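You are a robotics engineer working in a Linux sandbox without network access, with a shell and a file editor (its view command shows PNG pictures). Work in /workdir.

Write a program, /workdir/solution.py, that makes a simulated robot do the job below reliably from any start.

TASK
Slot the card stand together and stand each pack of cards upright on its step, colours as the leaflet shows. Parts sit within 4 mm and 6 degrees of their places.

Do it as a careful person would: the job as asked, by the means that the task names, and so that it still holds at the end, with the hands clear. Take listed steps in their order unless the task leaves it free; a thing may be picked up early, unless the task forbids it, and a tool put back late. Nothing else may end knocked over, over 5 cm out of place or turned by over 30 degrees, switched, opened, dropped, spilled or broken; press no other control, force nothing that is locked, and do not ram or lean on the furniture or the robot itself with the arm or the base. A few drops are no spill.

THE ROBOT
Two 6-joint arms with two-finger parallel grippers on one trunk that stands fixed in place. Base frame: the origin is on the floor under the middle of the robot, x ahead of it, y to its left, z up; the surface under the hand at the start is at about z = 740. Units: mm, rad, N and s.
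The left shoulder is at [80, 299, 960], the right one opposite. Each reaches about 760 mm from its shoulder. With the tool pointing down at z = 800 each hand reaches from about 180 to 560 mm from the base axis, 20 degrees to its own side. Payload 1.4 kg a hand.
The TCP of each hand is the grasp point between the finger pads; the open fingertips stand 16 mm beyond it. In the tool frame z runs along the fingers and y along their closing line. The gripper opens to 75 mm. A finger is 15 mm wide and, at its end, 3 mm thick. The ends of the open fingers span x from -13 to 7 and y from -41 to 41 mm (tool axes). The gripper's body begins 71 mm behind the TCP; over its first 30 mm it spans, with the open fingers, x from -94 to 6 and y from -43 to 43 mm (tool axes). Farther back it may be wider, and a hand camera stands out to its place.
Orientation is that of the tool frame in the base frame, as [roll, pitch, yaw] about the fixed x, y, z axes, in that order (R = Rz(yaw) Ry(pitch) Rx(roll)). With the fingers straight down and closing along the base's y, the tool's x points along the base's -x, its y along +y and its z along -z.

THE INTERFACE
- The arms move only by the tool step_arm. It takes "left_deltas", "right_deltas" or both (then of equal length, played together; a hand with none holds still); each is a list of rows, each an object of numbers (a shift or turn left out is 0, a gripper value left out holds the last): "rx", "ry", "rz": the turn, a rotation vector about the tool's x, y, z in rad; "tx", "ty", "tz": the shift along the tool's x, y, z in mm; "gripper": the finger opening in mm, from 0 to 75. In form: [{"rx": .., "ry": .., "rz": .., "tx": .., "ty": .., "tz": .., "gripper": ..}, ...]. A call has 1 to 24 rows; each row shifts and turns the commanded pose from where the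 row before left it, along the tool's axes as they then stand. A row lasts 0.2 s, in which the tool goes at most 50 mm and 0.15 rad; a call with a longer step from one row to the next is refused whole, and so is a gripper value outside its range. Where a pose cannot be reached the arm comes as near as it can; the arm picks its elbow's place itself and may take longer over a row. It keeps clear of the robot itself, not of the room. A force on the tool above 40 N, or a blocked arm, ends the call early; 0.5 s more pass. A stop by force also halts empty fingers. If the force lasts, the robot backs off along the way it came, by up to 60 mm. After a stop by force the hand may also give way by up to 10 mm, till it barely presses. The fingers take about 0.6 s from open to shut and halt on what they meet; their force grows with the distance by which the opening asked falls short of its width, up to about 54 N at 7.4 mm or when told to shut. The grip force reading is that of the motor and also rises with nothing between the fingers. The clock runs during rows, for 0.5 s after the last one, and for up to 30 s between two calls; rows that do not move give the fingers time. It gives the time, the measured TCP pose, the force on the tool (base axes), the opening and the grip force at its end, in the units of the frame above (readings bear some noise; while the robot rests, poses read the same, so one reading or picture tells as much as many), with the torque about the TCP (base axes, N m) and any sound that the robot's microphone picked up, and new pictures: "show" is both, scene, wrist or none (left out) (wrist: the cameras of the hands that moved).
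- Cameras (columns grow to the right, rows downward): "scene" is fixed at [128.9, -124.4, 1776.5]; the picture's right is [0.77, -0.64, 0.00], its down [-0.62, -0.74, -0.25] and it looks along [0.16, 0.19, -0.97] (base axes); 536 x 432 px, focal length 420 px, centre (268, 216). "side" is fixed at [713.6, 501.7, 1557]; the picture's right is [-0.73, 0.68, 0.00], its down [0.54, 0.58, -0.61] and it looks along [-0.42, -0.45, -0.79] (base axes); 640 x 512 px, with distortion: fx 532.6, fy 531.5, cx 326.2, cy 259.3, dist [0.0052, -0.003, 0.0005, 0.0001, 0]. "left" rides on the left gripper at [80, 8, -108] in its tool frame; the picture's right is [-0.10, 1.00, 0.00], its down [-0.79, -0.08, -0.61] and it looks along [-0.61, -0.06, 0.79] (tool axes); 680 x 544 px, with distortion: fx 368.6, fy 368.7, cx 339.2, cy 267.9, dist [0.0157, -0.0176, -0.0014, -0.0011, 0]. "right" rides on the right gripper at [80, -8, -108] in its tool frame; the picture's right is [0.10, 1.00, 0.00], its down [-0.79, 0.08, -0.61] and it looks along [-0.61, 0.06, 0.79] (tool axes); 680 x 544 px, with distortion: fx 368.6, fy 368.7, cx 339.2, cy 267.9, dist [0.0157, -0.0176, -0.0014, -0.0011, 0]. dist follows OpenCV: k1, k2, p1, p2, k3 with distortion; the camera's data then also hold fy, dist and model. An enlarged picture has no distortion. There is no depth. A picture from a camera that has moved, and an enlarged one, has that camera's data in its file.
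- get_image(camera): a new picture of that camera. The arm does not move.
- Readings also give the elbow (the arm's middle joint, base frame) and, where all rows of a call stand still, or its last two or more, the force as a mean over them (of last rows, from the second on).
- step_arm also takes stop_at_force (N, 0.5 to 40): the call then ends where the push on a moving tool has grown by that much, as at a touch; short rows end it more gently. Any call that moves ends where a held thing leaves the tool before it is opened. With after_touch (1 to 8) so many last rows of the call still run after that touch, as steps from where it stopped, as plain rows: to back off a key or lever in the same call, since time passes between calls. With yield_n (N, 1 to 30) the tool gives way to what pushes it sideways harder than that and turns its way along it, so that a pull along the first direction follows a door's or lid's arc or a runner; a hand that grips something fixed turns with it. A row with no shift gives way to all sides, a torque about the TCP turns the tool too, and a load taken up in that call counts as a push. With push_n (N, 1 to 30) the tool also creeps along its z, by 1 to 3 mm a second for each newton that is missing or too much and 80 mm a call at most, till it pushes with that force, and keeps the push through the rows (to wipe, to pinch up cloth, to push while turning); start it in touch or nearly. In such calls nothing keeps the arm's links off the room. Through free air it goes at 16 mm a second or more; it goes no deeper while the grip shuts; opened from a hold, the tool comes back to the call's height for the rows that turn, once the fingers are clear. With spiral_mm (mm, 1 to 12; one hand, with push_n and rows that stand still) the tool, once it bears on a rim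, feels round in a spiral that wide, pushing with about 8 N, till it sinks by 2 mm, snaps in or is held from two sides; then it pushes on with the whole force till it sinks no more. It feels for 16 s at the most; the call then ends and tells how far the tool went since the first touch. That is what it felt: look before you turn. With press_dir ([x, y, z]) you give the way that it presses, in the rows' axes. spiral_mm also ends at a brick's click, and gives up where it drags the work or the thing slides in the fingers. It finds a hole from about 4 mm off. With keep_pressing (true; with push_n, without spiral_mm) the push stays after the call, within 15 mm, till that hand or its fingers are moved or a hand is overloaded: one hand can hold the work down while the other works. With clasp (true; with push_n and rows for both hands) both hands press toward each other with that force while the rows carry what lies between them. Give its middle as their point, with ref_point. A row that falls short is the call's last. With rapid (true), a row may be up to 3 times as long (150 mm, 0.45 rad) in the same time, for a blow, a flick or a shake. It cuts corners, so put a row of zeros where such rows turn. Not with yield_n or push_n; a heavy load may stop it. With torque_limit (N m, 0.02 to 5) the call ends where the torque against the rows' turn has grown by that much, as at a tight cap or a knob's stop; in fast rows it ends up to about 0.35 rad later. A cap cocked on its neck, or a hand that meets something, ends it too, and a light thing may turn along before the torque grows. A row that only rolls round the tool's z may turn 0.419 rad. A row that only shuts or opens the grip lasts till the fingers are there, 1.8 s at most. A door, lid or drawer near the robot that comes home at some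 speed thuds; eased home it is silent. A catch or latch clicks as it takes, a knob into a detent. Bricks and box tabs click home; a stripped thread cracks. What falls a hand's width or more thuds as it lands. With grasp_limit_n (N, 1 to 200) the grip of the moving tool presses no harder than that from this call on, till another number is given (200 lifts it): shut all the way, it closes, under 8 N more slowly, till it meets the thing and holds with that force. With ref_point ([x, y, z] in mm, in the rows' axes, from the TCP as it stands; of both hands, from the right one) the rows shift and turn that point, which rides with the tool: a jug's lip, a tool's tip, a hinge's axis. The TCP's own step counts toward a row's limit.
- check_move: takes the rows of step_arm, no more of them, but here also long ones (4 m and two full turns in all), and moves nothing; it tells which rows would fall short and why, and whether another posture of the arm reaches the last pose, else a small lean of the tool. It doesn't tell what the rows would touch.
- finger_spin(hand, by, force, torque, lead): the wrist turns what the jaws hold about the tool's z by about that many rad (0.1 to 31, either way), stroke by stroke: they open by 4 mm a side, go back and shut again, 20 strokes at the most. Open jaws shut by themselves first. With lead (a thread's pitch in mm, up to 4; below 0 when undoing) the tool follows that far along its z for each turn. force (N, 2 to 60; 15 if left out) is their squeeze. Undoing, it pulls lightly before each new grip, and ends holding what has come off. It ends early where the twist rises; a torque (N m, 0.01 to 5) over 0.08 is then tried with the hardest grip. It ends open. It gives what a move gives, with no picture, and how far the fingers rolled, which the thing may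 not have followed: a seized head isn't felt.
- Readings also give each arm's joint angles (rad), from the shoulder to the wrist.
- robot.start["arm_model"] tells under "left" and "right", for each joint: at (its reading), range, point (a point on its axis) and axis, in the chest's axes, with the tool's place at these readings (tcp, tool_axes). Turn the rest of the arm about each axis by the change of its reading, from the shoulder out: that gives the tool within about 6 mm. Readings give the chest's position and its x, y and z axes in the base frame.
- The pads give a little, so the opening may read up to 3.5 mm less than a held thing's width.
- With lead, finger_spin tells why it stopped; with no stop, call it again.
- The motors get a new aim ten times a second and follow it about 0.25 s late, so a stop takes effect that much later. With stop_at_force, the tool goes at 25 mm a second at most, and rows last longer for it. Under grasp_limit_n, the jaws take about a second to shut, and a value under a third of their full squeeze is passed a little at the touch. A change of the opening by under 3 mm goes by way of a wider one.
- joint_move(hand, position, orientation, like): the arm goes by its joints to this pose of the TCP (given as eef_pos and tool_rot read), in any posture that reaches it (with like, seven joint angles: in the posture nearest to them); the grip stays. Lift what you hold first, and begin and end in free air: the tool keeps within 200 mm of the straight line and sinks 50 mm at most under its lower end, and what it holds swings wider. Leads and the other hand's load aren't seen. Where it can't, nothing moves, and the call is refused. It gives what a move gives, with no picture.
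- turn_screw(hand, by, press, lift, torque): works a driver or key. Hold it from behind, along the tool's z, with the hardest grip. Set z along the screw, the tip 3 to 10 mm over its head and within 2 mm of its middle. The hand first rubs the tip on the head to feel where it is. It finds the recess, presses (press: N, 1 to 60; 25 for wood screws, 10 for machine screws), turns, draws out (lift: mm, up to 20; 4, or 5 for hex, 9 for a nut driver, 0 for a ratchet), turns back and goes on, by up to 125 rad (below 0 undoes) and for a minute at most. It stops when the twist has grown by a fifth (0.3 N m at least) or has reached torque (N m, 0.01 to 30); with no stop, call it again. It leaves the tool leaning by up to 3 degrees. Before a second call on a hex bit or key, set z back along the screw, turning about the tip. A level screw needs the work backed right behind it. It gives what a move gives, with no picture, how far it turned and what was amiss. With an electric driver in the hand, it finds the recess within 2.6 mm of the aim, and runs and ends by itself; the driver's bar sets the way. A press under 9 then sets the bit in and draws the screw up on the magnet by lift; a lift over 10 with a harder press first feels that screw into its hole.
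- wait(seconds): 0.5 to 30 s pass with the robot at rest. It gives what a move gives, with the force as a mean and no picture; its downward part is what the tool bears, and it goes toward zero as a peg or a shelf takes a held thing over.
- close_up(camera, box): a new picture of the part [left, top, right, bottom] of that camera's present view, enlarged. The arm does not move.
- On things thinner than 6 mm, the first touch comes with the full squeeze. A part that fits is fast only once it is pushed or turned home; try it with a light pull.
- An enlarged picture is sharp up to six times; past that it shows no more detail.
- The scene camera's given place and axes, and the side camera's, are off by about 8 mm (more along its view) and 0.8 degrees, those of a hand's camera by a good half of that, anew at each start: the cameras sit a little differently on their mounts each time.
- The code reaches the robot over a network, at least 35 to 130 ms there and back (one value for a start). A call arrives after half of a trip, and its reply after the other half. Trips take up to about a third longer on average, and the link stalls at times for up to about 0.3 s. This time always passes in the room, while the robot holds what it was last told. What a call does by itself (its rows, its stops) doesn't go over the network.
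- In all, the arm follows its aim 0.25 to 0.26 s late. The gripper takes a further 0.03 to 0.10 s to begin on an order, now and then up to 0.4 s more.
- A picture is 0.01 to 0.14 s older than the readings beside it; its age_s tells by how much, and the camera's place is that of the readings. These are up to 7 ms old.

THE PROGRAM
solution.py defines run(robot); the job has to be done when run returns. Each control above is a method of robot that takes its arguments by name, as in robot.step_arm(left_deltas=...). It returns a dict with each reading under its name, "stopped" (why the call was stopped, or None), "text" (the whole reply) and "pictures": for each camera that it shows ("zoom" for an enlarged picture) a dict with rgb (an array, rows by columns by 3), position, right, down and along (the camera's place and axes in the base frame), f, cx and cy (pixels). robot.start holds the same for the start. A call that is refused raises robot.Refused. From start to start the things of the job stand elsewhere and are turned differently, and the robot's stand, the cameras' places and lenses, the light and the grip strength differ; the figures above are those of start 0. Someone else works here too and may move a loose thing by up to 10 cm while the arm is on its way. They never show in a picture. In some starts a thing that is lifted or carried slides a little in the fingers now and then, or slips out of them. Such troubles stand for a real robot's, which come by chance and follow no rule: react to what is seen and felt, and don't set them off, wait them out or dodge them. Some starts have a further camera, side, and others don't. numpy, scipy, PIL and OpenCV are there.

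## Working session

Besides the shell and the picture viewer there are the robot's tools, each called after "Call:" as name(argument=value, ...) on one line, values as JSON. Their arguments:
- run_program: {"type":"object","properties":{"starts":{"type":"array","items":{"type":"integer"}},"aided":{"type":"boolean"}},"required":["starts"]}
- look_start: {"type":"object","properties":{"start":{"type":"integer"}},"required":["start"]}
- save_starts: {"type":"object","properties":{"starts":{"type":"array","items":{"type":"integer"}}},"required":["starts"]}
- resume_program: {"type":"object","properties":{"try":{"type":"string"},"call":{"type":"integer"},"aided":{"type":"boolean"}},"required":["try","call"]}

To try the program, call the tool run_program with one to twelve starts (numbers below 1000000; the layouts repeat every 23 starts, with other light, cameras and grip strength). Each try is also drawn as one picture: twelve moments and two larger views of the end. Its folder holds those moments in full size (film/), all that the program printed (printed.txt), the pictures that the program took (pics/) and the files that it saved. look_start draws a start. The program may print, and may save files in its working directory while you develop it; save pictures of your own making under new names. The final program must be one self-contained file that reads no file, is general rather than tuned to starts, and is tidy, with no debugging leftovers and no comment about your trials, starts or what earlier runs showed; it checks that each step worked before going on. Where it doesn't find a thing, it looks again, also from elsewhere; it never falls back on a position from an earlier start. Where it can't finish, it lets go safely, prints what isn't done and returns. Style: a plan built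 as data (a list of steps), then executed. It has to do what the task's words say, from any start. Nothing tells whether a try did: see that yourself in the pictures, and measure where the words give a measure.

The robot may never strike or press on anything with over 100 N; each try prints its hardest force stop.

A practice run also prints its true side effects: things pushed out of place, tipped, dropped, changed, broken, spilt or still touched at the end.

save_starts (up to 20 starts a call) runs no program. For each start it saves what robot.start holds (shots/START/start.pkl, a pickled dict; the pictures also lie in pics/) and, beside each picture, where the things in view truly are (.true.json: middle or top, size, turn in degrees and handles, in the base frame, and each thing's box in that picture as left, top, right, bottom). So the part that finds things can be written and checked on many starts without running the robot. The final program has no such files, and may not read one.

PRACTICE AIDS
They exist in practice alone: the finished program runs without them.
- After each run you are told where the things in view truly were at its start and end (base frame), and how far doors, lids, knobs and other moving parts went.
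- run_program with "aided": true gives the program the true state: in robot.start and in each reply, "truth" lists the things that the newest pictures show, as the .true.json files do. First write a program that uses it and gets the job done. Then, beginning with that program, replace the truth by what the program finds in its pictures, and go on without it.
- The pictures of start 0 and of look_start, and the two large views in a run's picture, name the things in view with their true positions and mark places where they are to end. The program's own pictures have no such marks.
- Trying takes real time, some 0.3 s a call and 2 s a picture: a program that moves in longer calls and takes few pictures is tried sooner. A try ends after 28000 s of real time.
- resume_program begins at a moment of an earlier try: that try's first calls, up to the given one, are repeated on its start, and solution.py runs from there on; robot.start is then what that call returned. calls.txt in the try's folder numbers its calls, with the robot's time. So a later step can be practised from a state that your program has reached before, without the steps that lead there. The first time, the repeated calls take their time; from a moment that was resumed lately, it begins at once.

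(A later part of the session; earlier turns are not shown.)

```bash
cd /workdir && cat src/a_geom.py src/b_kit.py src/c_vision.py
```

```text
from collections import namedtuple
from functools import lru_cache, partial
from itertools import product

import cv2
import numpy as np
from scipy.optimize import linear_sum_assignment
from scipy.sparse.csgraph import dijkstra
from scipy.spatial.transform import Rotation

DEG = np.pi / 180
RANDOM = np.random.default_rng(0)


# ---------------------------------------------------------------- poses

def turn(vector):
    return cv2.Rodrigues(np.asarray(vector, float))[0]


def turn_vector(matrix):
    return Rotation.from_matrix(matrix[:3, :3]).as_rotvec()


def pose(rotation=None, place=(0, 0, 0)):
    result = np.eye(4)
    result[:3, 3] = place
    if rotation is not None:
        result[:3, :3] = rotation[:3, :3]
    return result


def shift(x=0.0, y=0.0, z=0.0):
    return pose(None, (x, y, z))


def rot_x(angle):
    return pose(turn((angle, 0, 0)))


def rot_y(angle):
    return pose(turn((0, angle, 0)))


def rot_z(angle):
    return pose(turn((0, 0, angle)))


def inverse(frame):
    return pose(frame[:3, :3].T, -frame[:3, :3].T @ frame[:3, 3])


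def carry(frame, points):
    return np.asarray(points, float) @ frame[:3, :3].T + frame[:3, 3]


def spread(frames, points):
    """The points carried by each of an array of frames."""
    return points @ np.swapaxes(frames[..., :3, :3], -1, -2) + frames[..., None, :3, 3]


def yaw_of(frame):
    return np.arctan2(frame[1, 0], frame[0, 0])


def wrap(angle):
    return (angle + np.pi) % (2 * np.pi) - np.pi


def unit(vectors):
    return vectors / np.maximum(np.linalg.norm(vectors, axis=-1, keepdims=True), 1e-9)


def twist(frame):
    """Shift and turn of a pose as six numbers."""
    return np.r_[frame[:3, 3], turn_vector(frame)]


def untwist(six):
    return pose(turn(six[3:]), six[:3])


# ---------------------------------------------------------------- solids

class Prism:
    """An outline, with holes, drawn out along one axis. The outline uses the other two axes in their order."""

    def __init__(self, axis, low, high, outline, *holes):
        self.axis, self.flat = axis, [k for k in range(3) if k != axis]
        self.loops = [np.array(loop, float) for loop in (outline, *holes)]
        self.low = self.lift(self.loops[0].min(0)[None], low)[0]
        self.high = self.lift(self.loops[0].max(0)[None], high)[0]
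        self.cell = max(0.25, np.ptp(self.loops[0], axis=0).max() / 700)
        cells = [np.round((loop - self.low[self.flat]) / self.cell * 16).astype(np.int32) for loop in self.loops]
        mask = np.zeros(cells[0].max(0)[::-1] // 16 + 2, np.uint8)
        cv2.fillPoly(mask, cells, 1, shift=4)
        self.solid = cv2.erode(mask, np.ones((3, 3), np.uint8)).astype(bool)
        self.gaps = (cv2.distanceTransform(1 - mask, cv2.DIST_L2, 3) * self.cell).astype(np.float16)

    def lift(self, points, level):
        result = np.full((len(points), 3), float(level))
        result[:, self.flat] = points
        return result

    def cells(self, points):
        cell = np.round((points - self.low)[..., self.flat] / self.cell).astype(int)
        return cell[..., 1], cell[..., 0]

    def edges(self):
        """Start, end and the two face normals of every sharp edge."""
        found = []
        ends = (self.low[self.axis], self.high[self.axis])
        for index, loop in enumerate(self.loops):
            after = np.roll(loop, -1, 0)
            sense = np.sign(np.sum(loop[:, 0] * after[:, 1] - loop[:, 1] * after[:, 0])) * (-1 if index else 1)
            side = self.lift(unit(after - loop)[:, ::-1] * (sense, -sense), 0)
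            for level, way in zip(ends, (-1, 1)):
                found.append(np.stack([self.lift(loop, level), self.lift(after, level),
                                       self.lift(loop * 0, way), side], 1))
            before = np.roll(side, 1, 0)
            sharp = np.sum(side * before, 1) < 0.75
            found.append(np.stack([self.lift(loop, ends[0]), self.lift(loop, ends[1]), before, side], 1)[sharp])
        return np.concatenate(found)

    def hides(self, eye, points):
        """Which of the points' lines of sight pass through the prism."""
        ray = eye - points
        ray[np.abs(ray) < 1e-9] = 1e-9
        first, second = (self.low + 0.05 - points) / ray, (self.high - 0.05 - points) / ray
        enter = np.maximum(np.minimum(first, second).max(1), 0)
        leave = np.minimum(np.maximum(first, second).min(1), 1)
        hidden = leave > enter
        if hidden.any():
            share = enter[hidden, None] + (leave - enter)[hidden, None] * np.linspace(0, 1, 9)
            spots = points[hidden, None] + share[..., None] * ray[hidden, None]
            hidden[hidden] = self.solid[self.cells(spots)].any(1)
        return hidden

    def distance(self, points):
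        nearest = np.clip(points, self.low, self.high)
        return np.hypot(np.linalg.norm(points - nearest, axis=-1), self.gaps[self.cells(nearest)])


def rectangle(u0, u1, v0, v1):
    return [(u0, v0), (u1, v0), (u1, v1), (u0, v1)]


def box(x0, x1, y0, y1, z0, z1):
    return Prism(2, z0, z1, rectangle(x0, x1, y0, y1))


def corner(u, v, radius, quarter):
    """A rounded corner about (u, v); quarter 0 faces +u +v and the others follow anticlockwise."""
    angles = (quarter + np.linspace(0, 1, 5)) * np.pi / 2
    return list(zip(u + radius * np.cos(angles), v + radius * np.sin(angles)))


class Shape:
    """A rigid thing made of prisms. Its edges are sought in pictures; its studs stand for it in tests for room.

    An edge whose second face normal is zero is a light line printed on the first face.
    """

    def __init__(self, *prisms, edges=None):
        self.prisms = prisms
        outline = np.concatenate([prism.edges() for prism in prisms])
        self.edges = outline if edges is None else edges
        self.low = np.min([prism.low for prism in prisms], 0)
        self.high = np.max([prism.high for prism in prisms], 0)
        studs = np.concatenate([np.linspace(a, b, int(np.linalg.norm(b - a) / 18) + 2) for a, b in outline[:, :2]])
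        self.studs = studs[np.unique(np.floor(studs / 8), axis=0, return_index=True)[1]]


class Body:
    """A shape at a pose."""

    def __init__(self, name, shape, frame=None):
        self.name, self.shape = name, shape
        self.pose = np.eye(4) if frame is None else frame

    def middle(self):
        return self.pose @ shift(*(self.shape.low + self.shape.high) / 2)

    def studs(self):
        return carry(self.pose, self.shape.studs)

    def hides(self, eye, points):
        back = inverse(self.pose)
        eye, points = carry(back, eye), carry(back, points)
        return np.any([prism.hides(eye, points) for prism in self.shape.prisms], 0)


def poses(movers):
    return np.array([mover.pose for mover in movers])


def put(movers, frames):
    for mover, frame in zip(movers, frames):
        mover.pose = frame


def studs_of(bodies):
    return np.concatenate([body.studs() for body in bodies])


def room(points, bodies, most=60.0):
    """The least distance from each set of points to the bodies, up to a limit."""
    flat = points.reshape(-1, 3)
    least = np.full(len(flat), most)
    squares = np.einsum("ij,ij->i", flat, flat)
    for body in bodies:
        middle, radius = body.middle()[:3, 3], np.linalg.norm(body.shape.high - body.shape.low) / 2 + most
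        near = np.flatnonzero(squares - 2 * flat @ middle < radius ** 2 - middle @ middle)
        local = carry(inverse(body.pose), flat[near])
        keep = np.all((local > body.shape.low - most) & (local < body.shape.high + most), 1)
        near, local = near[keep], local[keep]
        for prism in body.shape.prisms if len(near) else ():
            least[near] = np.minimum(least[near], prism.distance(local))
    return least.reshape(points.shape[:-1]).min(-1)


# ---------------------------------------------------------------- the kit
# In every part's frame x runs from the stand's front to its back, y to the left and z up.

TABLE = 740.0
BASE_TOP = 18.5
STEP_RUN, STEP_RISE = 21.0, 26.0
FIRST_NOTCH = (-52.5, 15.0)
NOTCH_HALF, NOTCH_DEPTH, CHAMFER = 3.3, 14.0, 1.5
CHEEK_APART = 45.0
TABS, TAB_DEPTH = ((-56.0, -36.0), (18.0, 56.0)), 12.0


def notch(step):
    """The middle of the floor of a cheek's notch."""
    return np.array([FIRST_NOTCH[0] + step * STEP_RUN, 0.0, FIRST_NOTCH[1] + step * STEP_RISE])


def cheek_shape():
    outline = [(-66, 0), (-66, FIRST_NOTCH[1] + NOTCH_DEPTH)]
    for x, _, z in map(notch, range(6)):
        front, back, low, high = x - NOTCH_HALF, x + NOTCH_HALF, z + NOTCH_DEPTH, min(z + NOTCH_DEPTH + STEP_RISE, 169)
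        outline += [(front - CHAMFER, low), (front, low - CHAMFER), (front, z), (back, z),
                    (back, high - CHAMFER), (back + CHAMFER, high)]
    outline += [(66, 169), (66, 0)]
    for front, back in TABS[::-1]:
        outline += [(back, 0), (back, CHAMFER - TAB_DEPTH), (back - CHAMFER, -TAB_DEPTH),
                    (front + CHAMFER, -TAB_DEPTH), (front, CHAMFER - TAB_DEPTH), (front, 0)]
    return Shape(Prism(1, -3, 3, outline))


def slat_shape():
    outline = corner(70, 79, 5, 0) + corner(-70, 79, 5, 1) + corner(-70, 5, 5, 2)
    for y in (-CHEEK_APART, CHEEK_APART):
        right, left = y - NOTCH_HALF, y + NOTCH_HALF
        outline += [(right - CHAMFER, 0), (right, CHAMFER), (right, NOTCH_DEPTH), (left, NOTCH_DEPTH),
                    (left, CHAMFER), (left + CHAMFER, 0)]
    return Shape(Prism(0, -3, 3, outline + corner(70, 5, 5, 3)))


def base_shape():
    outline = corner(72, 77, 8, 0) + corner(-72, 77, 8, 1) + corner(-72, -77, 8, 2) + corner(72, -77, 8, 3)
    slots = [rectangle(front - 0.3, back + 0.3, y - NOTCH_HALF, y + NOTCH_HALF)
             for y in (-CHEEK_APART, CHEEK_APART) for front, back in TABS]
    return Shape(Prism(2, -BASE_TOP, 0, outline, *slots))


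def leaflet_shape():
    """A sheet ruled into eight panels; it stands on its lower edge, with its face toward -x."""
    sheet = box(0, 1, -209, 209, 0, 297)
    rules = [((0, y, 4), (0, y, 266)) for y in range(-200, 201, 100)] + [((0, -200, z), (0, 200, z)) for z in (135, 266)]
    for frame in (rectangle(-209, 209, 0, 297), rectangle(-195, -105, 17, 102)):
        rules += [((0, *frame[k - 1]), (0, *frame[k])) for k in range(4)]
    return Shape(sheet, edges=np.array([(*ends, (-1, 0, 0), (-1, 0, 0)) for ends in rules], float))


def pack_shape():
    """A block with a light border printed on its front."""
    block, frame = box(-6, 6, -63.3, 63.3, 0.3, 90), rectangle(-58.2, 58.2, 4.7, 85.7)
    border = [((-6.3, *frame[k - 1]), (-6.3, *frame[k]), (-1, 0, 0), (0, 0, 0)) for k in range(4)]
    return Shape(block, edges=np.r_[block.edges(), border])


CHEEK, SLAT, BASE, LEAFLET, PACK = cheek_shape(), slat_shape(), base_shape(), leaflet_shape(), pack_shape()
WEIGHTS = {BASE: 3.0, CHEEK: 0.5, SLAT: 0.45, PACK: 0.8}
LEAFLET_LEAN = 28.5 * DEG
LEAFLET_STRIPES = [[(0, y, 37 + 11.3 * step) for y in range(-175, -124, 5)] for step in range(5)]


def filled_tray(name, shape, count, pitch, row, block_top, cheek_row):
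    """A tray, its cheek and its row of parts from the front to the back, as they come."""
    floor, places = 8, (np.arange(count) - (count - 1) / 2) * pitch
    rim = Prism(2, 0, 13.5, rectangle(-130, 130, -115, 115), rectangle(-127.2, 127.2, -112.2, 112.2))
    faces = (places[:, None] + np.array([-1, 1]) * (shape.high[0] + 1)).ravel()
    blocks = [box(*span, row - 30, row + 30, floor, block_top)
              for span in np.r_[faces[0] - 8, faces, faces[-1] + 8].reshape(-1, 2)]
    bars = [box(-60, 60, cheek_row + y, cheek_row + y + 8, floor, 31) for y in (-12, 4)]
    tray = Shape(rim, *blocks, *bars, box(-128, 128, -113, 113, 0, floor - 0.1), edges=Shape(rim, *blocks, *bars).edges)
    return [Body(name + " tray", tray), Body("cheek", CHEEK, shift(0, cheek_row, floor + TAB_DEPTH)),
            *[Body(name, shape, shift(x, row, floor)) for x in places]]


def kit():
    """The loose things on the table, each as a list: first what stands on the table, then what that carries."""
    groups = {"slat tray": filled_tray("slat", SLAT, 6, 40, -30.2, 24, 88),
              "pack tray": filled_tray("pack", PACK, 5, 49, 36.2, 27.5, -80),
              "stand": [Body("base", BASE, shift(z=BASE_TOP))],
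              "leaflet": [Body("leaflet", LEAFLET, rot_y(LEAFLET_LEAN))]}
    for group in groups.values():
        for body in group:
            body.pose = shift(z=TABLE) @ body.pose
    return groups


# ---------------------------------------------------------------- fitting shapes to pictures

SURE_MATCH, GOOD_MATCH, FAIR_MATCH = 0.72, 0.64, 0.48


class View:
    """An undistorted picture with the pose of its camera. Riders are bodies in the camera's frame that block it."""
    BINS = 8

    def __init__(self, picture):
        self.rgb = np.ascontiguousarray(picture["rgb"], np.uint8)
        self.focal = np.array([picture["f"], picture.get("fy", picture["f"])], float)
        self.centre = np.array([picture["cx"], picture["cy"]], float) - 0.5
        if picture.get("dist") is not None:
            lens = np.array([[self.focal[0], 0, self.centre[0]], [0, self.focal[1], self.centre[1]], [0, 0, 1]])
            self.rgb = cv2.undistort(self.rgb, lens, np.array(picture["dist"], float))
        axes = np.column_stack([picture["right"], picture["down"], picture["along"]])
        self.given = pose(Rotation.from_matrix(axes).as_matrix(), picture["position"])
        self.pose = self.given.copy()
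        self.size = np.array(self.rgb.shape[1::-1])
        self.tone = 70 * np.log(cv2.GaussianBlur(self.rgb.astype(np.float32), (0, 0), 0.6) + 25)
        self.riders = []
        self.maps = {}

    def project(self, points):
        local = carry(inverse(self.pose), points)
        return self.centre + self.focal * local[..., :2] / np.maximum(local[..., 2:], 1.0)

    def inside(self, pixels, border=4):
        return np.all((pixels > border) & (pixels < self.size - 1 - border), -1)

    def shows(self, points, bodies):
        """The indices of those points that lie in the picture and that none of the bodies hides."""
        local = carry(inverse(self.pose), points)
        keep = np.flatnonzero(self.inside(self.project(points)) & (local[:, 2] > 20))
        for body in self.riders:
            keep = keep[~body.hides(np.zeros(3), local[keep])]
        for body in bodies:
            keep = keep[~body.hides(self.pose[:3, 3], points[keep])]
        return keep

    def slopes(self, points):
        """How the points' pixels move as the points move."""
        local = carry(inverse(self.pose), points)
        slope = np.zeros((len(points), 2, 3))
        slope[:, 0, 0], slope[:, 1, 1] = self.focal[0], self.focal[1]
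        slope[:, :, 2] = -self.focal * local[:, :2] / local[:, 2:]
        return slope / local[:, 2, None, None] @ self.pose[:3, :3].T

    def read(self, image, pixels):
        flat = pixels.reshape(len(pixels), -1, 2).astype(np.float32)
        values = cv2.remap(image, flat[..., 0], flat[..., 1], cv2.INTER_LINEAR, borderMode=cv2.BORDER_REPLICATE)
        return values.reshape(*pixels.shape[:-1], 3).astype(np.float32)

    def edge_maps(self, blur):
        """For each edge direction, how near each pixel is to a clear edge that runs that way, up to 100."""
        if 0 not in self.maps:
            smooth = cv2.GaussianBlur(self.tone, (0, 0), 0.8)
            across, down = cv2.Sobel(smooth, cv2.CV_32F, 1, 0) / 8, cv2.Sobel(smooth, cv2.CV_32F, 0, 1) / 8
            uu, vv, uv = (across * across).sum(2), (down * down).sum(2), (across * down).sum(2)
            power, self.maps[0] = uu + vv + 1e-6, []
            for angle in np.linspace(0, 2 * np.pi, self.BINS, endpoint=False, dtype=np.float32):
                agreement = np.clip(((uu - vv) * np.cos(angle) + 2 * uv * np.sin(angle)) / power, 0, 1)
                self.maps[0].append(np.round(100 * power / (power + 10) * agreement ** 3).astype(np.uint8))
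        if blur not in self.maps:
            disc = cv2.getStructuringElement(cv2.MORPH_ELLIPSE, (2 * blur - 1,) * 2)
            wide = [cv2.GaussianBlur(cv2.dilate(m, disc), (0, 0), 0.6 * blur) for m in self.maps[0]]
            self.maps[blur] = np.stack([(m - 0.6 * cv2.blur(m, (8 * blur + 9,) * 2)).astype(np.int8) for m in wide])
        return self.maps[blur]


class Samples:
    """Points on those edges of some bodies that a view shows."""

    def __init__(self, view, bodies, others=(), spacing=5.0):
        eye = view.pose[:3, 3]
        points, ways, owners, printed = [], [], [], []
        for index, body in enumerate(bodies):
            edges = body.shape.edges
            sight = unit(carry(inverse(body.pose), eye) - (edges[:, 0] + edges[:, 1]) / 2)
            flat = ~edges[:, 3].any(1)
            facing = np.einsum("ekj,ej->ek", edges[:, 2:], sight).max(1) > np.where(flat, 0.3, 0.02)
            start, end = carry(body.pose, edges[:, 0]), carry(body.pose, edges[:, 1])
            length = np.minimum(np.linalg.norm(view.project(end) - view.project(start), axis=1), 900)
            count = np.where(facing & (length > 4), np.ceil((length / spacing) ** 0.9), 0).astype(int)
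            edge = np.repeat(np.arange(len(edges)), count)
            share = (np.arange(count.sum()) - np.repeat(np.cumsum(count) - count, count) + 1) / (count[edge] + 1)
            points.append(start[edge] + (end - start)[edge] * share[:, None])
            ways.append(unit(end - start)[edge])
            owners.append(np.full(len(edge), index))
            printed.append(flat[edge])
        points = np.concatenate(points)
        keep = view.shows(points, (*bodies, *others))
        self.view, self.bodies = view, bodies
        self.owner, self.printed = np.concatenate(owners)[keep], np.concatenate(printed)[keep]
        points, ways = points[keep], np.concatenate(ways)[keep]
        self.pixel = view.project(points)
        self.along = unit(view.project(points + 0.1 * ways) - self.pixel)
        self.normal = self.along[:, ::-1] * (1, -1)
        self.bins = np.round(np.arctan2(*self.normal.T[::-1]) / np.pi * View.BINS).astype(int) % View.BINS
        back = np.array([inverse(body.pose) for body in bodies])[self.owner]
        self.local = np.einsum("nij,nj->ni", back[:, :3, :3], points) + back[:, :3, 3]
        self.offset = self.strength = np.zeros((0, 4))

    def points(self):
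        frames = np.array([body.pose for body in self.bodies])[self.owner]
        return np.einsum("nij,nj->ni", frames[:, :3, :3], self.local) + frames[:, :3, 3]

    def slopes(self, plays):
        """How the samples' pixels move with the six numbers of each play."""
        points = self.points()
        slope = self.view.slopes(points)
        blocks = []
        for play in plays:
            sign = np.array([body in play.members for body in self.bodies], float) - (self.view in play.members)
            axes = play.frame[:3, :3]
            swing = np.cross(axes.T[None], (points - play.frame[:3, 3])[:, None]).transpose(0, 2, 1)
            blocks.append(np.concatenate([slope @ axes, slope @ swing], 2) * sign[self.owner, None, None] * play.sigma)
        return np.concatenate(blocks, 2)

    def seek(self, reach):
        """Find the clearest steps in colour, or light lines, across each sample, up to reach pixels from it."""
        def change(level):
            line = np.maximum(level[:, 2:-2] - np.maximum(level[:, :-4], level[:, 4:]), 0)
            return np.linalg.norm(np.where(self.printed[:, None, None], line, level[:, 3:-1] - level[:, 1:-3]), axis=2)

        if not len(self.pixel):
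            return
        steps = np.arange(-reach - 3, reach + 4)
        grid = (self.pixel[:, None, None] + steps[None, :, None, None] * self.normal[:, None, None]
                + np.array([-1.5, 0, 1.5])[None, None, :, None] * self.along[:, None, None])
        tone = self.view.read(self.view.tone, grid).mean(2)
        contrast, step = change(tone)[:, 1:-1] / 2, change(np.exp(tone / 70))
        before, here, after = step[:, :-2], step[:, 1:-1], step[:, 2:]
        strength = np.where((here > before) & (here >= after), contrast ** 3 / (contrast ** 3 + 25), 0)
        offset = steps[3:-3] + np.clip(0.5 * (before - after) / np.minimum(before - 2 * here + after, -1e-6), -1, 1)
        best = np.argsort(-strength * (1 - 0.4 * np.abs(offset) / reach), 1)[:, :4]
        self.offset, self.strength = np.take_along_axis(offset, best, 1), np.take_along_axis(strength, best, 1)

    def misses(self, width):
        """Each sample's distance in pixels to its likeliest edge, and the trust put in that edge."""
        gap = self.offset - np.sum((self.view.project(self.points()) - self.pixel) * self.normal, 1)[:, None]
        like = self.strength * np.exp(-0.5 * (gap / width) ** 2)
        total = like.sum(1) + 1e-12
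        return (like * gap).sum(1) / total, total / (total + 0.25)


class Play:
    """Bodies or views that may move as one, by about so many mm and degrees along the axes of a frame."""

    def __init__(self, members, frame, mm, degrees):
        self.members, self.frame = list(members), untwist(twist(frame))
        self.sigma = np.r_[np.broadcast_to(mm, 3), np.broadcast_to(degrees, 3) * DEG]
        self.used = np.zeros(6)
        self.doubt = self.sigma.copy()

    def move(self, amount):
        self.used += amount
        change = self.frame @ untwist(amount * self.sigma) @ inverse(self.frame)
        for member in self.members:
            member.pose = change @ member.pose


def sweep(view, bodies, places, yaws, count=4):
    """Try the bodies, as one, at every place and yaw on the table. Gives the likeliest moves, the best first."""
    home = inverse(shift(*bodies[0].pose[:2, 3]) @ rot_z(yaw_of(bodies[0].pose)))
    middle, maps, scores = places.mean(0), view.edge_maps(3), []
    offsets = ((places - middle) @ view.pose[:3, :3]).astype(np.float32)
    for yaw in yaws:
        samples = Samples(view, [Body(b.name, b.shape, shift(*middle) @ rot_z(yaw) @ home @ b.pose) for b in bodies])
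        pick = RANDOM.permutation(len(samples.pixel))[:160]
        x, y, z = carry(inverse(view.pose), samples.points()[pick]).astype(np.float32).T[:, None] + offsets.T[..., None]
        columns, rows = [np.clip(np.float32(c + 0.5) + np.float32(f) * along / z, 0, n - 1).astype(np.int32)
                         for along, c, f, n in zip((x, y), view.centre, view.focal, view.size)]
        scores.append(maps[samples.bins[pick], rows, columns].sum(1) / max(len(pick), 40))
    scores, moves = np.array(scores), []
    for _ in range(count):
        turned, placed = np.unravel_index(scores.argmax(), scores.shape)
        moves.append(shift(*places[placed]) @ rot_z(yaws[turned]) @ home)
        scores[np.ix_(np.abs(yaws - yaws[turned]) < 0.2, np.linalg.norm(places - places[placed], axis=1) < 20)] = -1
    return moves


def search(views, bodies, play, others=(), scale=1.0):
    """Move a play, by up to some multiple of its size, to where the bodies' edges best meet those in the views."""
    sets = []
    for view in views:
        samples = Samples(view, bodies, others, 7.0)
        pick = RANDOM.permutation(len(samples.pixel))[:450]
        if len(pick) > 10:
            sets.append((view, samples.pixel[pick], samples.bins[pick], scale * samples.slopes([play])[pick]))
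    if not sets:
        return
    slopes = np.concatenate([entry[3] for entry in sets]).reshape(-1, 6)
    power, axes = np.linalg.eigh(2 * slopes.T @ slopes / len(slopes))
    pixels_per_sigma = np.sqrt(np.maximum(power, 1e-9))

    def score(amounts, blur):
        total = 0
        for view, pixel, bins, slope in sets:
            at = (pixel.ravel() + 0.5 + amounts @ slope.reshape(-1, 6).T).astype(np.int32)
            total = total + view.edge_maps(blur)[bins, np.clip(at[:, 1::2], 0, view.size[1] - 1),
                                                 np.clip(at[:, ::2], 0, view.size[0] - 1)].sum(1)
        return 2 * total / len(slopes) - 0.3 * np.sum(amounts ** 2, 1)

    def distinct(amounts, scores, apart, count):
        left, chosen = amounts[np.argsort(-scores)[:600]], []
        while len(left) and len(chosen) < count:
            chosen.append(left[0])
            left = left[np.linalg.norm((left - left[0]) @ axes * pixels_per_sigma, axis=1) > apart]
        return np.array(chosen)

    blurs = [b for b in (8, 4) if b < pixels_per_sigma.max() / 3] + [2]
    amounts = np.r_[np.zeros((1, 6)), RANDOM.normal(size=(4000, 6)) * RANDOM.uniform(0.4, 1.3, (4000, 1))]
    best = distinct(amounts, score(amounts, blurs[0]), 1.5 * blurs[0], 16)
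    for blur in blurs:
        for size in (0.8, 0.6, 0.4, 0.3):
            stride = np.minimum(size * blur / pixels_per_sigma, 0.5)
            tries = best[:, None] + RANDOM.normal(size=(len(best), 40, 6)) * stride @ axes.T
            tries[:, 0] = best
            scores = score(tries.reshape(-1, 6), blur).reshape(len(best), -1)
            best, top = tries[np.arange(len(best)), scores.argmax(1)], scores.max(1)
        best = distinct(best, top, 0.7 * blur, 8)
    play.move(scale * best[0])


def fit(views, bodies, plays, others=(), widths=(2.5, 1.2, 0.7)):
    """Draw the bodies' edges onto the edges in the views. Gives each body's samples in all and those that match."""
    count = 6 * len(plays)
    for width in widths:
        sets = [Samples(view, bodies, others) for view in views]
        for samples in sets:
            samples.seek(int(2.5 * width + 2))
        slopes = np.concatenate([np.einsum("ni,nij->nj", s.normal, s.slopes(plays)) for s in sets])
        for narrowing in (1.0, 1.0, 0.85, 0.85, 0.7, 0.7):
            gap, trust = np.concatenate([samples.misses(width * narrowing) for samples in sets], 1)
            weighted = slopes.T * trust / (0.6 + 0.6 * width) ** 2
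            firmness = weighted @ slopes + np.eye(count)
            step = np.linalg.solve(firmness, weighted @ gap - np.concatenate([play.used for play in plays]))
            for play, amount in zip(plays, step.reshape(-1, 6)):
                play.move(1.3 * amount)
    for play, doubt in zip(plays, np.sqrt(np.diag(np.linalg.inv(firmness))).reshape(-1, 6)):
        play.doubt = doubt * play.sigma
    owner = np.concatenate([samples.owner for samples in sets])
    met = np.concatenate([samples.misses(0.8)[1] > 0.5 for samples in sets])
    return {body: np.array([np.sum(owner == k), np.sum(met[owner == k])]) for k, body in enumerate(bodies)}


def match(views, bodies, loose, tight=(), others=(), judged=None, least=40):
    """Search over the loose plays, then fit all plays; widen the search while the result is poor.

    Gives the share of matching edge samples for each of the judged sets of bodies, out of a least number.
    """
    movers, plays = [*views, *bodies], [*loose, *tight]
    home, results = poses(movers), []
    for scale in (1.0, 0.6, 1.6, 2.5):
        put(movers, home)
        for play in plays:
            play.used = np.zeros(6)
        for play in loose:
            sought = [body for body in bodies if body in play.members] or bodies
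            for narrowing in (1.0, 0.3):
                search(views, sought, play, [*others, *(b for b in bodies if b not in sought)], scale * narrowing)
        counts = fit(views, bodies, plays, others)
        totals = [sum(counts[body] for body in group) for group in judged or [bodies]]
        shares = [matched / max(samples, least) for samples, matched in totals]
        results.append((shares, poses(movers)))
        if min(shares) > SURE_MATCH:
            break
    shares, frames = max(results, key=lambda result: sum(result[0]))
    put(movers, frames)
    shot(views, bodies, others, np.array([min(r[0]) for r in results]), np.ravel(totals))  #D
    return shares


def colour(views, points, bodies):
    """The middling colour of those points that the views show, as its difference from grey."""
    seen = [view.read(view.tone, view.project(points[shown]))
            for view in views for shown in [view.shows(points, bodies)] if len(shown)]
    tone = np.median(np.concatenate(seen), 0) if seen else np.zeros(3)
    return tone - tone.mean()
```

```bash
cd /workdir && cat src/d_body.py src/e_arm.py
```

```text
# ---------------------------------------------------------------- the arms' build
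# Joints, from the shoulder out: pan, shoulder, elbow, wrist pitch, wrist yaw, roll. Side is 1 on the left, else -1.

LOWEST = np.array([-1.5, -1.2, 0.42, -1.536, -1.536, -2.059])
HIGHEST = np.array([1.5, 1.9, 2.75, 1.536, 1.536, 2.059])
JOINT_AXES = (2, 1, 1, 1, 0, 2)
UPPER_ARM, FOREARM, ELBOW_SET, WRIST = 264.0, 245.0, 60.0, 74.0
TOOL = np.array([44.0, 0.0, 166.3])
DOWN = pose(np.diag([-1.0, 1.0, -1.0]))
LINKS = {1: Shape(box(-33, 33, -45, 45, -30, 297)),
         2: Shape(box(-88, 33, -45, 45, -33, 70), box(-88, -32, -38, 38, 70, 275)),
         3: Shape(box(-70, 35, -35, 35, -30, 104)),
         5: Shape(box(-73, -15, -29, 29, -190, -101), box(-15, 70, -10, 10, -135, -118),
                  box(64, 106, -24, 24, -140, -96))}
FIXTURES = [Body("table", Shape(box(190, 1000, -800, 800, TABLE - 100, TABLE))),
            Body("trunk", Shape(box(-80, 190, -420, 420, 800, 895), box(-65, 10, -35, 35, 895, 1600))),
            Body("bounds", Shape(box(-300, 1000, -800, -690, 700, 1600), box(-300, 1000, 690, 800, 700, 1600)))]
UNSEEN = Body("whatever stands on the table", Shape(box(330, 1000, -600, 600, TABLE, TABLE + 190)))


def shoulder(side):
    return np.array([60.0, 300.0 * side, 960.0])


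def link_frames(side, joints):
    """The frame after each joint, the last moved on to the TCP. Takes one posture or an array of them."""
    joints = np.asarray(joints, float)
    starts = (shoulder(side), (20, 0, 0), (0, 0, UPPER_ARM), (-ELBOW_SET, 0, FOREARM), (0, 0, WRIST), (0, 0, 0))
    frames = [np.eye(4)]
    for index, (axis, start) in enumerate(zip(JOINT_AXES, starts)):
        step = np.broadcast_to(shift(*start), joints.shape[:-1] + (4, 4)).copy()
        a, b, angle = (axis + 1) % 3, (axis + 2) % 3, joints[..., index]
        step[..., a, a] = step[..., b, b] = np.cos(angle)
        step[..., b, a], step[..., a, b] = np.sin(angle), -np.sin(angle)
        frames.append(frames[-1] @ step)
    return frames[1:-1] + [frames[-1] @ shift(*TOOL)]


def forward(side, joints):
    return link_frames(side, joints)[-1]


def backward(side, tool):
    """The joints that put the TCP at a pose, or at each of an array of poses. Out of reach, the elbow is straight."""
    axes = tool[..., :3, :3]
    wrist = tool[..., :3, 3] - axes @ TOOL - shoulder(side)
    pan = np.arctan2(wrist[..., 1], wrist[..., 0])
    cos, sin = np.cos(pan)[..., None], np.sin(pan)[..., None]
    outward, across = cos * axes[..., 0, :] + sin * axes[..., 1, :], cos * axes[..., 1, :] - sin * axes[..., 0, :]
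    pitch = np.arctan2(outward[..., 2], axes[..., 2, 2]) % (2 * np.pi)
    out = np.hypot(wrist[..., 0], wrist[..., 1]) - 20 - WRIST * np.sin(pitch)
    up = wrist[..., 2] - WRIST * np.cos(pitch)
    forearm = np.hypot(ELBOW_SET, FOREARM)
    bend = np.arccos(np.clip((out ** 2 + up ** 2 - UPPER_ARM ** 2 - forearm ** 2) / (2 * UPPER_ARM * forearm), -1, 1))
    lean = np.arctan2(out, up) - np.arctan2(forearm * np.sin(bend), UPPER_ARM + forearm * np.cos(bend))
    elbow = bend + np.arctan2(ELBOW_SET, FOREARM)
    return np.stack([pan, lean, elbow, pitch - lean - elbow, -np.arcsin(np.clip(across[..., 2], -1, 1)),
                     np.arctan2(across[..., 0], across[..., 1])], -1)


def jacobian(side, joints):
    """How the TCP shifts and turns, along its own axes, with each joint."""
    frames = link_frames(side, joints)
    local = inverse(frames[-1]) @ np.array(frames[:-1] + [frames[-1] @ shift(*-TOOL)])
    axes = local[np.arange(6), :3, JOINT_AXES]
    return np.c_[np.cross(local[:, :3, 3], axes), axes].T


def leeway(joints):
    """How far the joint that is nearest to its limit is from it."""
    return np.minimum(joints - LOWEST, HIGHEST - joints).min(-1)


@lru_cache(maxsize=20)
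def hand_shape(opening, fingers=True):
    """The gripper in the tool's frame; its edges are those of the fingers that its own camera sees."""
    prisms, edges = [box(-94, 6, -43, 43, -101, -68)], []
    for side in (-1, 1):
        slices = [(3.5, [(6.5, 16), (-6, 16), (-10, 8.5), (-21, -4), (6.5, -4)]),
                  (8, [(6.5, -4), (-21, -4), (-38, -23), (6.5, -23)]),
                  (15, [(6.5, -23), (-38, -23), (-55, -42), (6.5, -42)]),
                  (22, [(6.5, -42), (-55, -42), (-92, -62), (-92, -75), (6.5, -75)])]
        for thickness, outline in slices if fingers else ():
            prisms.append(Prism(1, *sorted(side * (opening / 2 + np.array([0, thickness]))), outline))
        for ends in (((-10, -0.4, 8.5), (-38, 1.0, -23.4)), ((6.5, 2.86, 10), (6.5, 5.34, -4)),
                     ((6.5, 7.22, -14), (6.5, 18.93, -42))):
            edges.append([(x, side * (y + opening / 2), z) for x, y, z in ends] + [(0.6, 0, -0.8)] * 2)
    return Shape(*prisms, edges=np.array(edges))


# ---------------------------------------------------------------- cameras and arms

class Trouble(Exception):
    """A step did not go as planned."""


class Lost(Trouble):
    """A group of things, or a part of it, is not where it was."""

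    def __init__(self, group, part=None):
        super().__init__(f"the {(part or group[0]).name} is not where it should be")
        self.group = group


class Slipped(Trouble):
    """A held body has left the fingers."""

    def __init__(self, body):
        super().__init__(f"the {body.name} slipped out of the fingers")
        self.body = body


class Camera:
    """One of the robot's cameras. Its pose is the best guess of where it truly is."""

    def __init__(self, robot, name):
        self.robot, self.name = robot, name
        self.whole = View(robot.start["pictures"][name])
        self.pose = self.whole.given.copy()

    def look(self, points=None, border=12):
        """A new picture, enlarged round the points if there are any."""
        self.whole.pose, size = self.pose, self.whole.size
        share = 1.0
        if points is not None:
            pixels = np.clip(self.whole.project(points), 0, size)
            low, high = pixels.min(0) - border, pixels.max(0) + border
            share = max(((high - low) / size).max(), 0.17)
        if share > 0.85:
            view = View(self.robot.get_image(camera=self.name)["pictures"][self.name])
        else:
            first = np.clip((low + high - share * size) / 2, 0, (1 - share) * size)
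            frame = [int(value) for value in (*first, *(first + share * size))]
            view = View(self.robot.close_up(camera=self.name, box=frame)["pictures"]["zoom"])
        view.pose = self.pose.copy()
        return view


class Calibration:
    """How far the tool truly lies from its reading: a Gaussian process over postures, taught by the hand's camera."""
    JOINT_OFFSETS = np.array([1.0, 1.0, 1.0, 2.2, 2.2, 2.2]) * DEG
    JOINT_GIVE = np.array([0.3, 0.5, 0.5, 0.8, 0.8, 0.5]) * DEG
    WORLD = np.array([14, 14, 3, 0.3 * DEG, 0.3 * DEG, 0.8 * DEG])
    MOUNT = np.array([1.5, 1.5, 1.5, 0.4 * DEG, 0.4 * DEG, 0.4 * DEG])
    NOISE = np.array([1.5, 1.5, 1.0, 0.25 * DEG, 0.25 * DEG, 0.25 * DEG])

    def __init__(self, side):
        self.side, self.marks = side, []

    def causes(self, joints):
        frame, moves = shift(-450, 0, -TABLE) @ forward(self.side, joints), jacobian(self.side, joints)
        back = frame[:3, :3].T
        world = np.block([[back, back @ np.cross(np.eye(3), frame[:3, 3]).T], [0 * back, back]])
        return joints, np.c_[moves * self.JOINT_OFFSETS, world * self.WORLD, np.diag(self.MOUNT)], moves * self.JOINT_GIVE

    def links(self, joints, steady, local):
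        """How the error at one posture goes together with those at the marks."""
        postures, steadies, locals_ = self.marked
        nearness = np.exp(-np.sum((postures - joints) ** 2, 1))[:, None, None]
        return steady @ np.concatenate(steadies).T + local @ np.concatenate(nearness * locals_).T

    def learn(self, joints, error, doubt):
        self.marks = [mark for mark in self.marks if np.linalg.norm(mark[0][0] - joints) > 0.1]
        self.marks.append((self.causes(joints), error, self.NOISE + 2 * doubt))
        causes, errors, noises = zip(*self.marks)
        self.marked, self.errors = list(map(np.array, zip(*causes))), np.ravel(errors)
        self.weights = np.linalg.inv(np.vstack([self.links(*cause) for cause in causes]) + np.diag(np.ravel(noises) ** 2))

    def guess(self, joints):
        """The likeliest error at a posture, along the tool's axes, and the doubt about it."""
        here = self.causes(joints)
        variance = np.sum(np.hstack(here[1:]) ** 2, 1)
        if not self.marks:
            return np.zeros(6), np.sqrt(variance)
        links = self.links(*here)
        gain = links @ self.weights
        return gain @ self.errors, np.sqrt(variance - np.sum(gain * links, 1))


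class Arm:
    """One arm. Postures are in the terms of its readings; tool poses are where the tool truly is."""
    STICTION = np.array([0.007, 0.024, -0.012, -0.013, 0.013, 0.011])
    STIFFNESS = np.array([80e3, 80e3, 80e3, 10e3, 10e3, 10e3])
    STRIDE, SWING, ROWS = 36.0, 0.13, 24

    def __init__(self, robot, name):
        self.robot, self.name, self.side = robot, name, 1 if name == "left" else -1
        self.note(robot.start)
        self.aim, self.sag = self.joints.copy(), np.zeros(6)
        self.camera = Camera(robot, name)
        self.mount = inverse(forward(self.side, self.joints)) @ self.camera.pose
        self.calibration, self.residue = Calibration(self.side), np.eye(4)
        self.shut, self.held, self.hold = False, None, None

    def note(self, reply):
        axes = Rotation.from_euler("xyz", reply[self.name + "_tool_rot"]).as_matrix()
        self.joints = backward(self.side, pose(axes, reply[self.name + "_eef_pos"]))
        self.opening = float(reply[self.name + "_grip_width"])
        self.force = np.array(reply[self.name + "_contact_force"])

    def correction(self, joints):
        return untwist(self.calibration.guess(joints)[0]) @ self.residue

    def tool(self):
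        return forward(self.side, self.joints) @ self.correction(self.joints)

    def posture(self, tool):
        joints = backward(self.side, tool)
        for _ in range(3):
            joints = backward(self.side, tool @ inverse(self.correction(joints)))
        return joints

    def saw_itself(self, view, doubt):
        """Take in where a fitted view of the hand's camera shows the tool to be."""
        error = inverse(forward(self.side, self.joints)) @ view.pose @ inverse(self.mount)
        self.calibration.learn(self.joints, twist(error), doubt)
        self.residue = inverse(untwist(self.calibration.guess(self.joints)[0])) @ error

    def look(self, points=None, border=12):
        self.camera.pose = self.tool() @ self.mount
        view = self.camera.look(points, border)
        view.riders = self.riders(round(self.opening))
        return view

    def riders(self, opening):
        """The hand, somewhat enlarged, in its own camera's frame."""
        return [Body("hand", hand_shape(opening + grow), inverse(self.mount) @ shift(z=2)) for grow in (-3, 3)]

    def bodies(self, tool=None):
        """The links and the hand, with the tool where it is or at another pose."""
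        frames = link_frames(self.side, backward(self.side, self.tool() if tool is None else tool))
        return [Body("link", shape, frames[k]) for k, shape in (*LINKS.items(), (5, hand_shape(round(self.opening))))]

    def room(self, tools, bodies, opening=None):
        """The distance from the bodies to the arm and what it holds, at each tool pose."""
        frames = link_frames(self.side, backward(self.side, np.asarray(tools)))
        hand = hand_shape(round(self.opening if opening is None else opening))
        load = [(5, carry(self.hold, self.held.shape.studs))] if self.held else []
        parts = [(k, LINKS[k].studs) for k in (2, 3, 5)] + [(5, hand.studs)] + load
        return room(np.concatenate([spread(frames[k], studs) for k, studs in parts], -2), bodies)

    def run(self, postures, opening=None):
        """Send the arm through the postures."""
        rows, aims, last = [], [], self.aim
        for aim in np.clip(np.array(postures) - self.sag, LOWEST - 0.04, HIGHEST):
            for count in range(1, 200):
                frames = forward(self.side, np.linspace(last, aim, count + 1))
                steps = np.array([twist(inverse(a) @ b) for a, b in zip(frames, frames[1:])])
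                if np.all(np.linalg.norm(steps.reshape(-1, 2, 3), axis=2) < (self.STRIDE, self.SWING)):
                    break
            rows += [dict(zip(("tx", "ty", "tz", "rx", "ry", "rz"), map(float, step))) for step in steps]
            aims += list(np.linspace(last, aim, count + 1)[1:])
            last = aim
        if opening is not None:
            rows[0]["gripper"], self.shut = float(opening), opening == 0
        for first in range(0, len(rows), self.ROWS):
            reply = self.robot.step_arm(**{self.name + "_deltas": rows[first:first + self.ROWS]})
            self.note(reply)
            stopped = reply["stopped"] or ("out of reach" if "out of reach" in reply["text"] else "")
            self.aim = self.joints if stopped else aims[:first + self.ROWS][-1]
            if self.held:
                self.held.pose = self.tool() @ self.hold
                if "left the tool" in stopped or self.opening < 1.5:
                    raise Slipped(self.unload())
            if stopped:
                raise Trouble(f"the {self.name} arm did not get there: {stopped}")

    def grip(self, opening):
        self.run([self.aim + self.sag] * 3, opening)

    def take(self, body):
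        """Reckon from now on with a body in the fingers."""
        added = 0 if self.held else WEIGHTS[body.shape]
        self.held, self.hold = body, inverse(self.tool()) @ body.pose
        self.sag = self.sag + self.give(added)

    def give(self, newtons):
        """How far the joints give under a downward force on the middle of the held body."""
        force = self.tool()[2, :3] * -newtons
        lever = (self.hold @ inverse(self.held.pose) @ self.held.middle())[:3, 3]
        return jacobian(self.side, self.joints).T @ np.r_[force, np.cross(lever, force)] / self.STIFFNESS

    def unload(self):
        """Reckon no longer with the held body, and give it."""
        body = self.held
        if body:
            self.sag, self.held = self.sag - self.give(WEIGHTS[body.shape]), None
        return body

    def let_go(self, opening):
        """Stop pressing, and open the fingers by stages, so that they do not spring open."""
        self.unload()
        self.run([self.posture(shift(z=2) @ self.tool())] * 2)
        for stage in self.opening + np.array([-4, -0.5, 3]):
            if 3 < stage < opening - 3:
                self.grip(stage)
        self.grip(opening)

    def shake(self, postures, sizes):
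        """Go through the postures with a fine tremor, which keeps the joints from sticking."""
        beats = np.broadcast_to(sizes, len(postures)) * (-1) ** np.arange(len(postures))
        self.run([*(np.array(postures) + beats[:, None] * self.STICTION), postures[-1]])

    def line(self, tool, stride):
        """Postures along the straight way from the present aim to a tool pose."""
        start, end = forward(self.side, self.aim + self.sag), forward(self.side, self.posture(tool))
        way = twist(inverse(start) @ end)
        count = int(max(np.linalg.norm(way[:3]), 150 * np.linalg.norm(way[3:])) / stride) + 1
        return [backward(self.side, start @ untwist(way * k / count)) for k in range(1, count + 1)]

    def glide(self, tool, stride=2.5, tremor=1.2):
        self.shake(self.line(tool, stride), tremor)

    def press(self, tool, newtons):
        """Bring the held body to a pose and bear straight down on it there, with no push to the side."""
        way = np.array(self.line(tool, 1.5) + [self.posture(tool)] * 10)
        share = np.clip((np.arange(len(way)) - len(way) + 14) / 9, 0, 1)
        self.shake(way + share[:, None] * self.give(newtons), 1.2)

    def settle(self, tool, within=1.0, tries=4):
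        """Come to rest at a tool pose nearby, in free air, and learn how far the joints sag there."""
        goal = self.posture(tool)
        for _ in range(tries):
            way = self.line(tool, 4.0)
            self.shake(way + [goal] * 21, np.r_[np.full(len(way), 1.4), np.linspace(1.4, 0.2, 21)])
            miss = twist(inverse(forward(self.side, goal)) @ forward(self.side, self.joints))
            miss = np.linalg.norm(miss[:3]) + 40 * np.linalg.norm(miss[3:])
            self.sag = self.sag + (self.joints - goal) * np.interp(miss, (1.0, 4.0), (0.35, 1.0))
            log('   settle', self.name, round(miss, 2), 'sag', self.sag * 1000)  #D
            if miss < within:
                break

    def waypoints(self, goal):
        """The present posture, the goal, and postures that a way between them might pass through."""
        strays = RANDOM.normal((0, -0.15, -0.05, 0, 0, 0), 0.25, (300, 6)) * RANDOM.uniform(0.2, 1.6, (300, 1))
        ends = forward(self.side, [self.joints, goal])
        backed = [shift(z=up) @ ends @ shift(z=-back) for up, back in product((0, 20, 40, 70), (0, 45)) if up or back]
        stops = np.r_[backward(self.side, np.concatenate(backed)),
                      self.joints + RANDOM.uniform(0, 1, (300, 1)) * (goal - self.joints) + strays]
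        return np.r_[[self.joints, goal], stops[leeway(stops) > 0.08][:120]]

    def route(self, goal, bodies, opening, margin):
        """The corners of the shortest way to a posture that keeps a margin from the bodies, or None."""
        def rooms(postures, errors):
            tools = forward(self.side, postures) @ np.array([untwist(error) for error in errors])
            return self.room(tools, bodies, opening)

        def clear(a, b):
            count = int(np.linalg.norm(stops[a] - stops[b]) / 0.06) + 3
            postures = np.linspace(stops[a], stops[b], count)
            near_ends = (free[:2] - 4 + 60 * np.linalg.norm(postures[:, None] - stops[:2], axis=2)).min(1)
            return np.all(rooms(postures, np.linspace(offs[a], offs[b], count)) >= np.minimum(near_ends, margin))

        stops, passed = self.waypoints(goal), set()
        offs = np.array([self.calibration.guess(stop)[0] for stop in stops])
        free = rooms(stops, offs)
        usable = (free > margin) | (np.arange(len(stops)) < 2)
        lengths = (np.linalg.norm(stops[:, None] - stops, axis=2) + 0.1) * np.outer(usable, usable)
        for _ in range(500):
            before, way = dijkstra(lengths, indices=1, return_predecessors=True)[1], [0]
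            if before[0] < 0:
                break
            while way[-1] != 1:
                way.append(before[way[-1]])
            for leg in set(zip(way, way[1:])) - passed:
                if not clear(*leg):
                    lengths[leg] = lengths[leg[::-1]] = 0
                    break
                passed.add(leg)
            else:
                log('   travel', self.name, 'via', len(way) - 2, 'checks', _, 'ends', free[:2], 'goal', goal, margin)  #D
                return stops[way]
        return None

    def travel(self, tool, bodies, opening=None):
        """Go to a tool pose by a way that keeps as clear of the bodies as it can."""
        self.residue = np.eye(4)
        goal = self.posture(tool)
        for margin in (32, 24, 16):
            corners = self.route(goal, bodies, max(self.opening, opening or 0), margin)
            if corners is not None:
                ease = goal + unit(corners[-2] - goal) * min(0.04, np.linalg.norm(corners[-2] - goal))
                return self.run([*corners[1:-1], ease, goal], opening)
        raise Trouble(f"there is no free way for the {self.name} arm")
```

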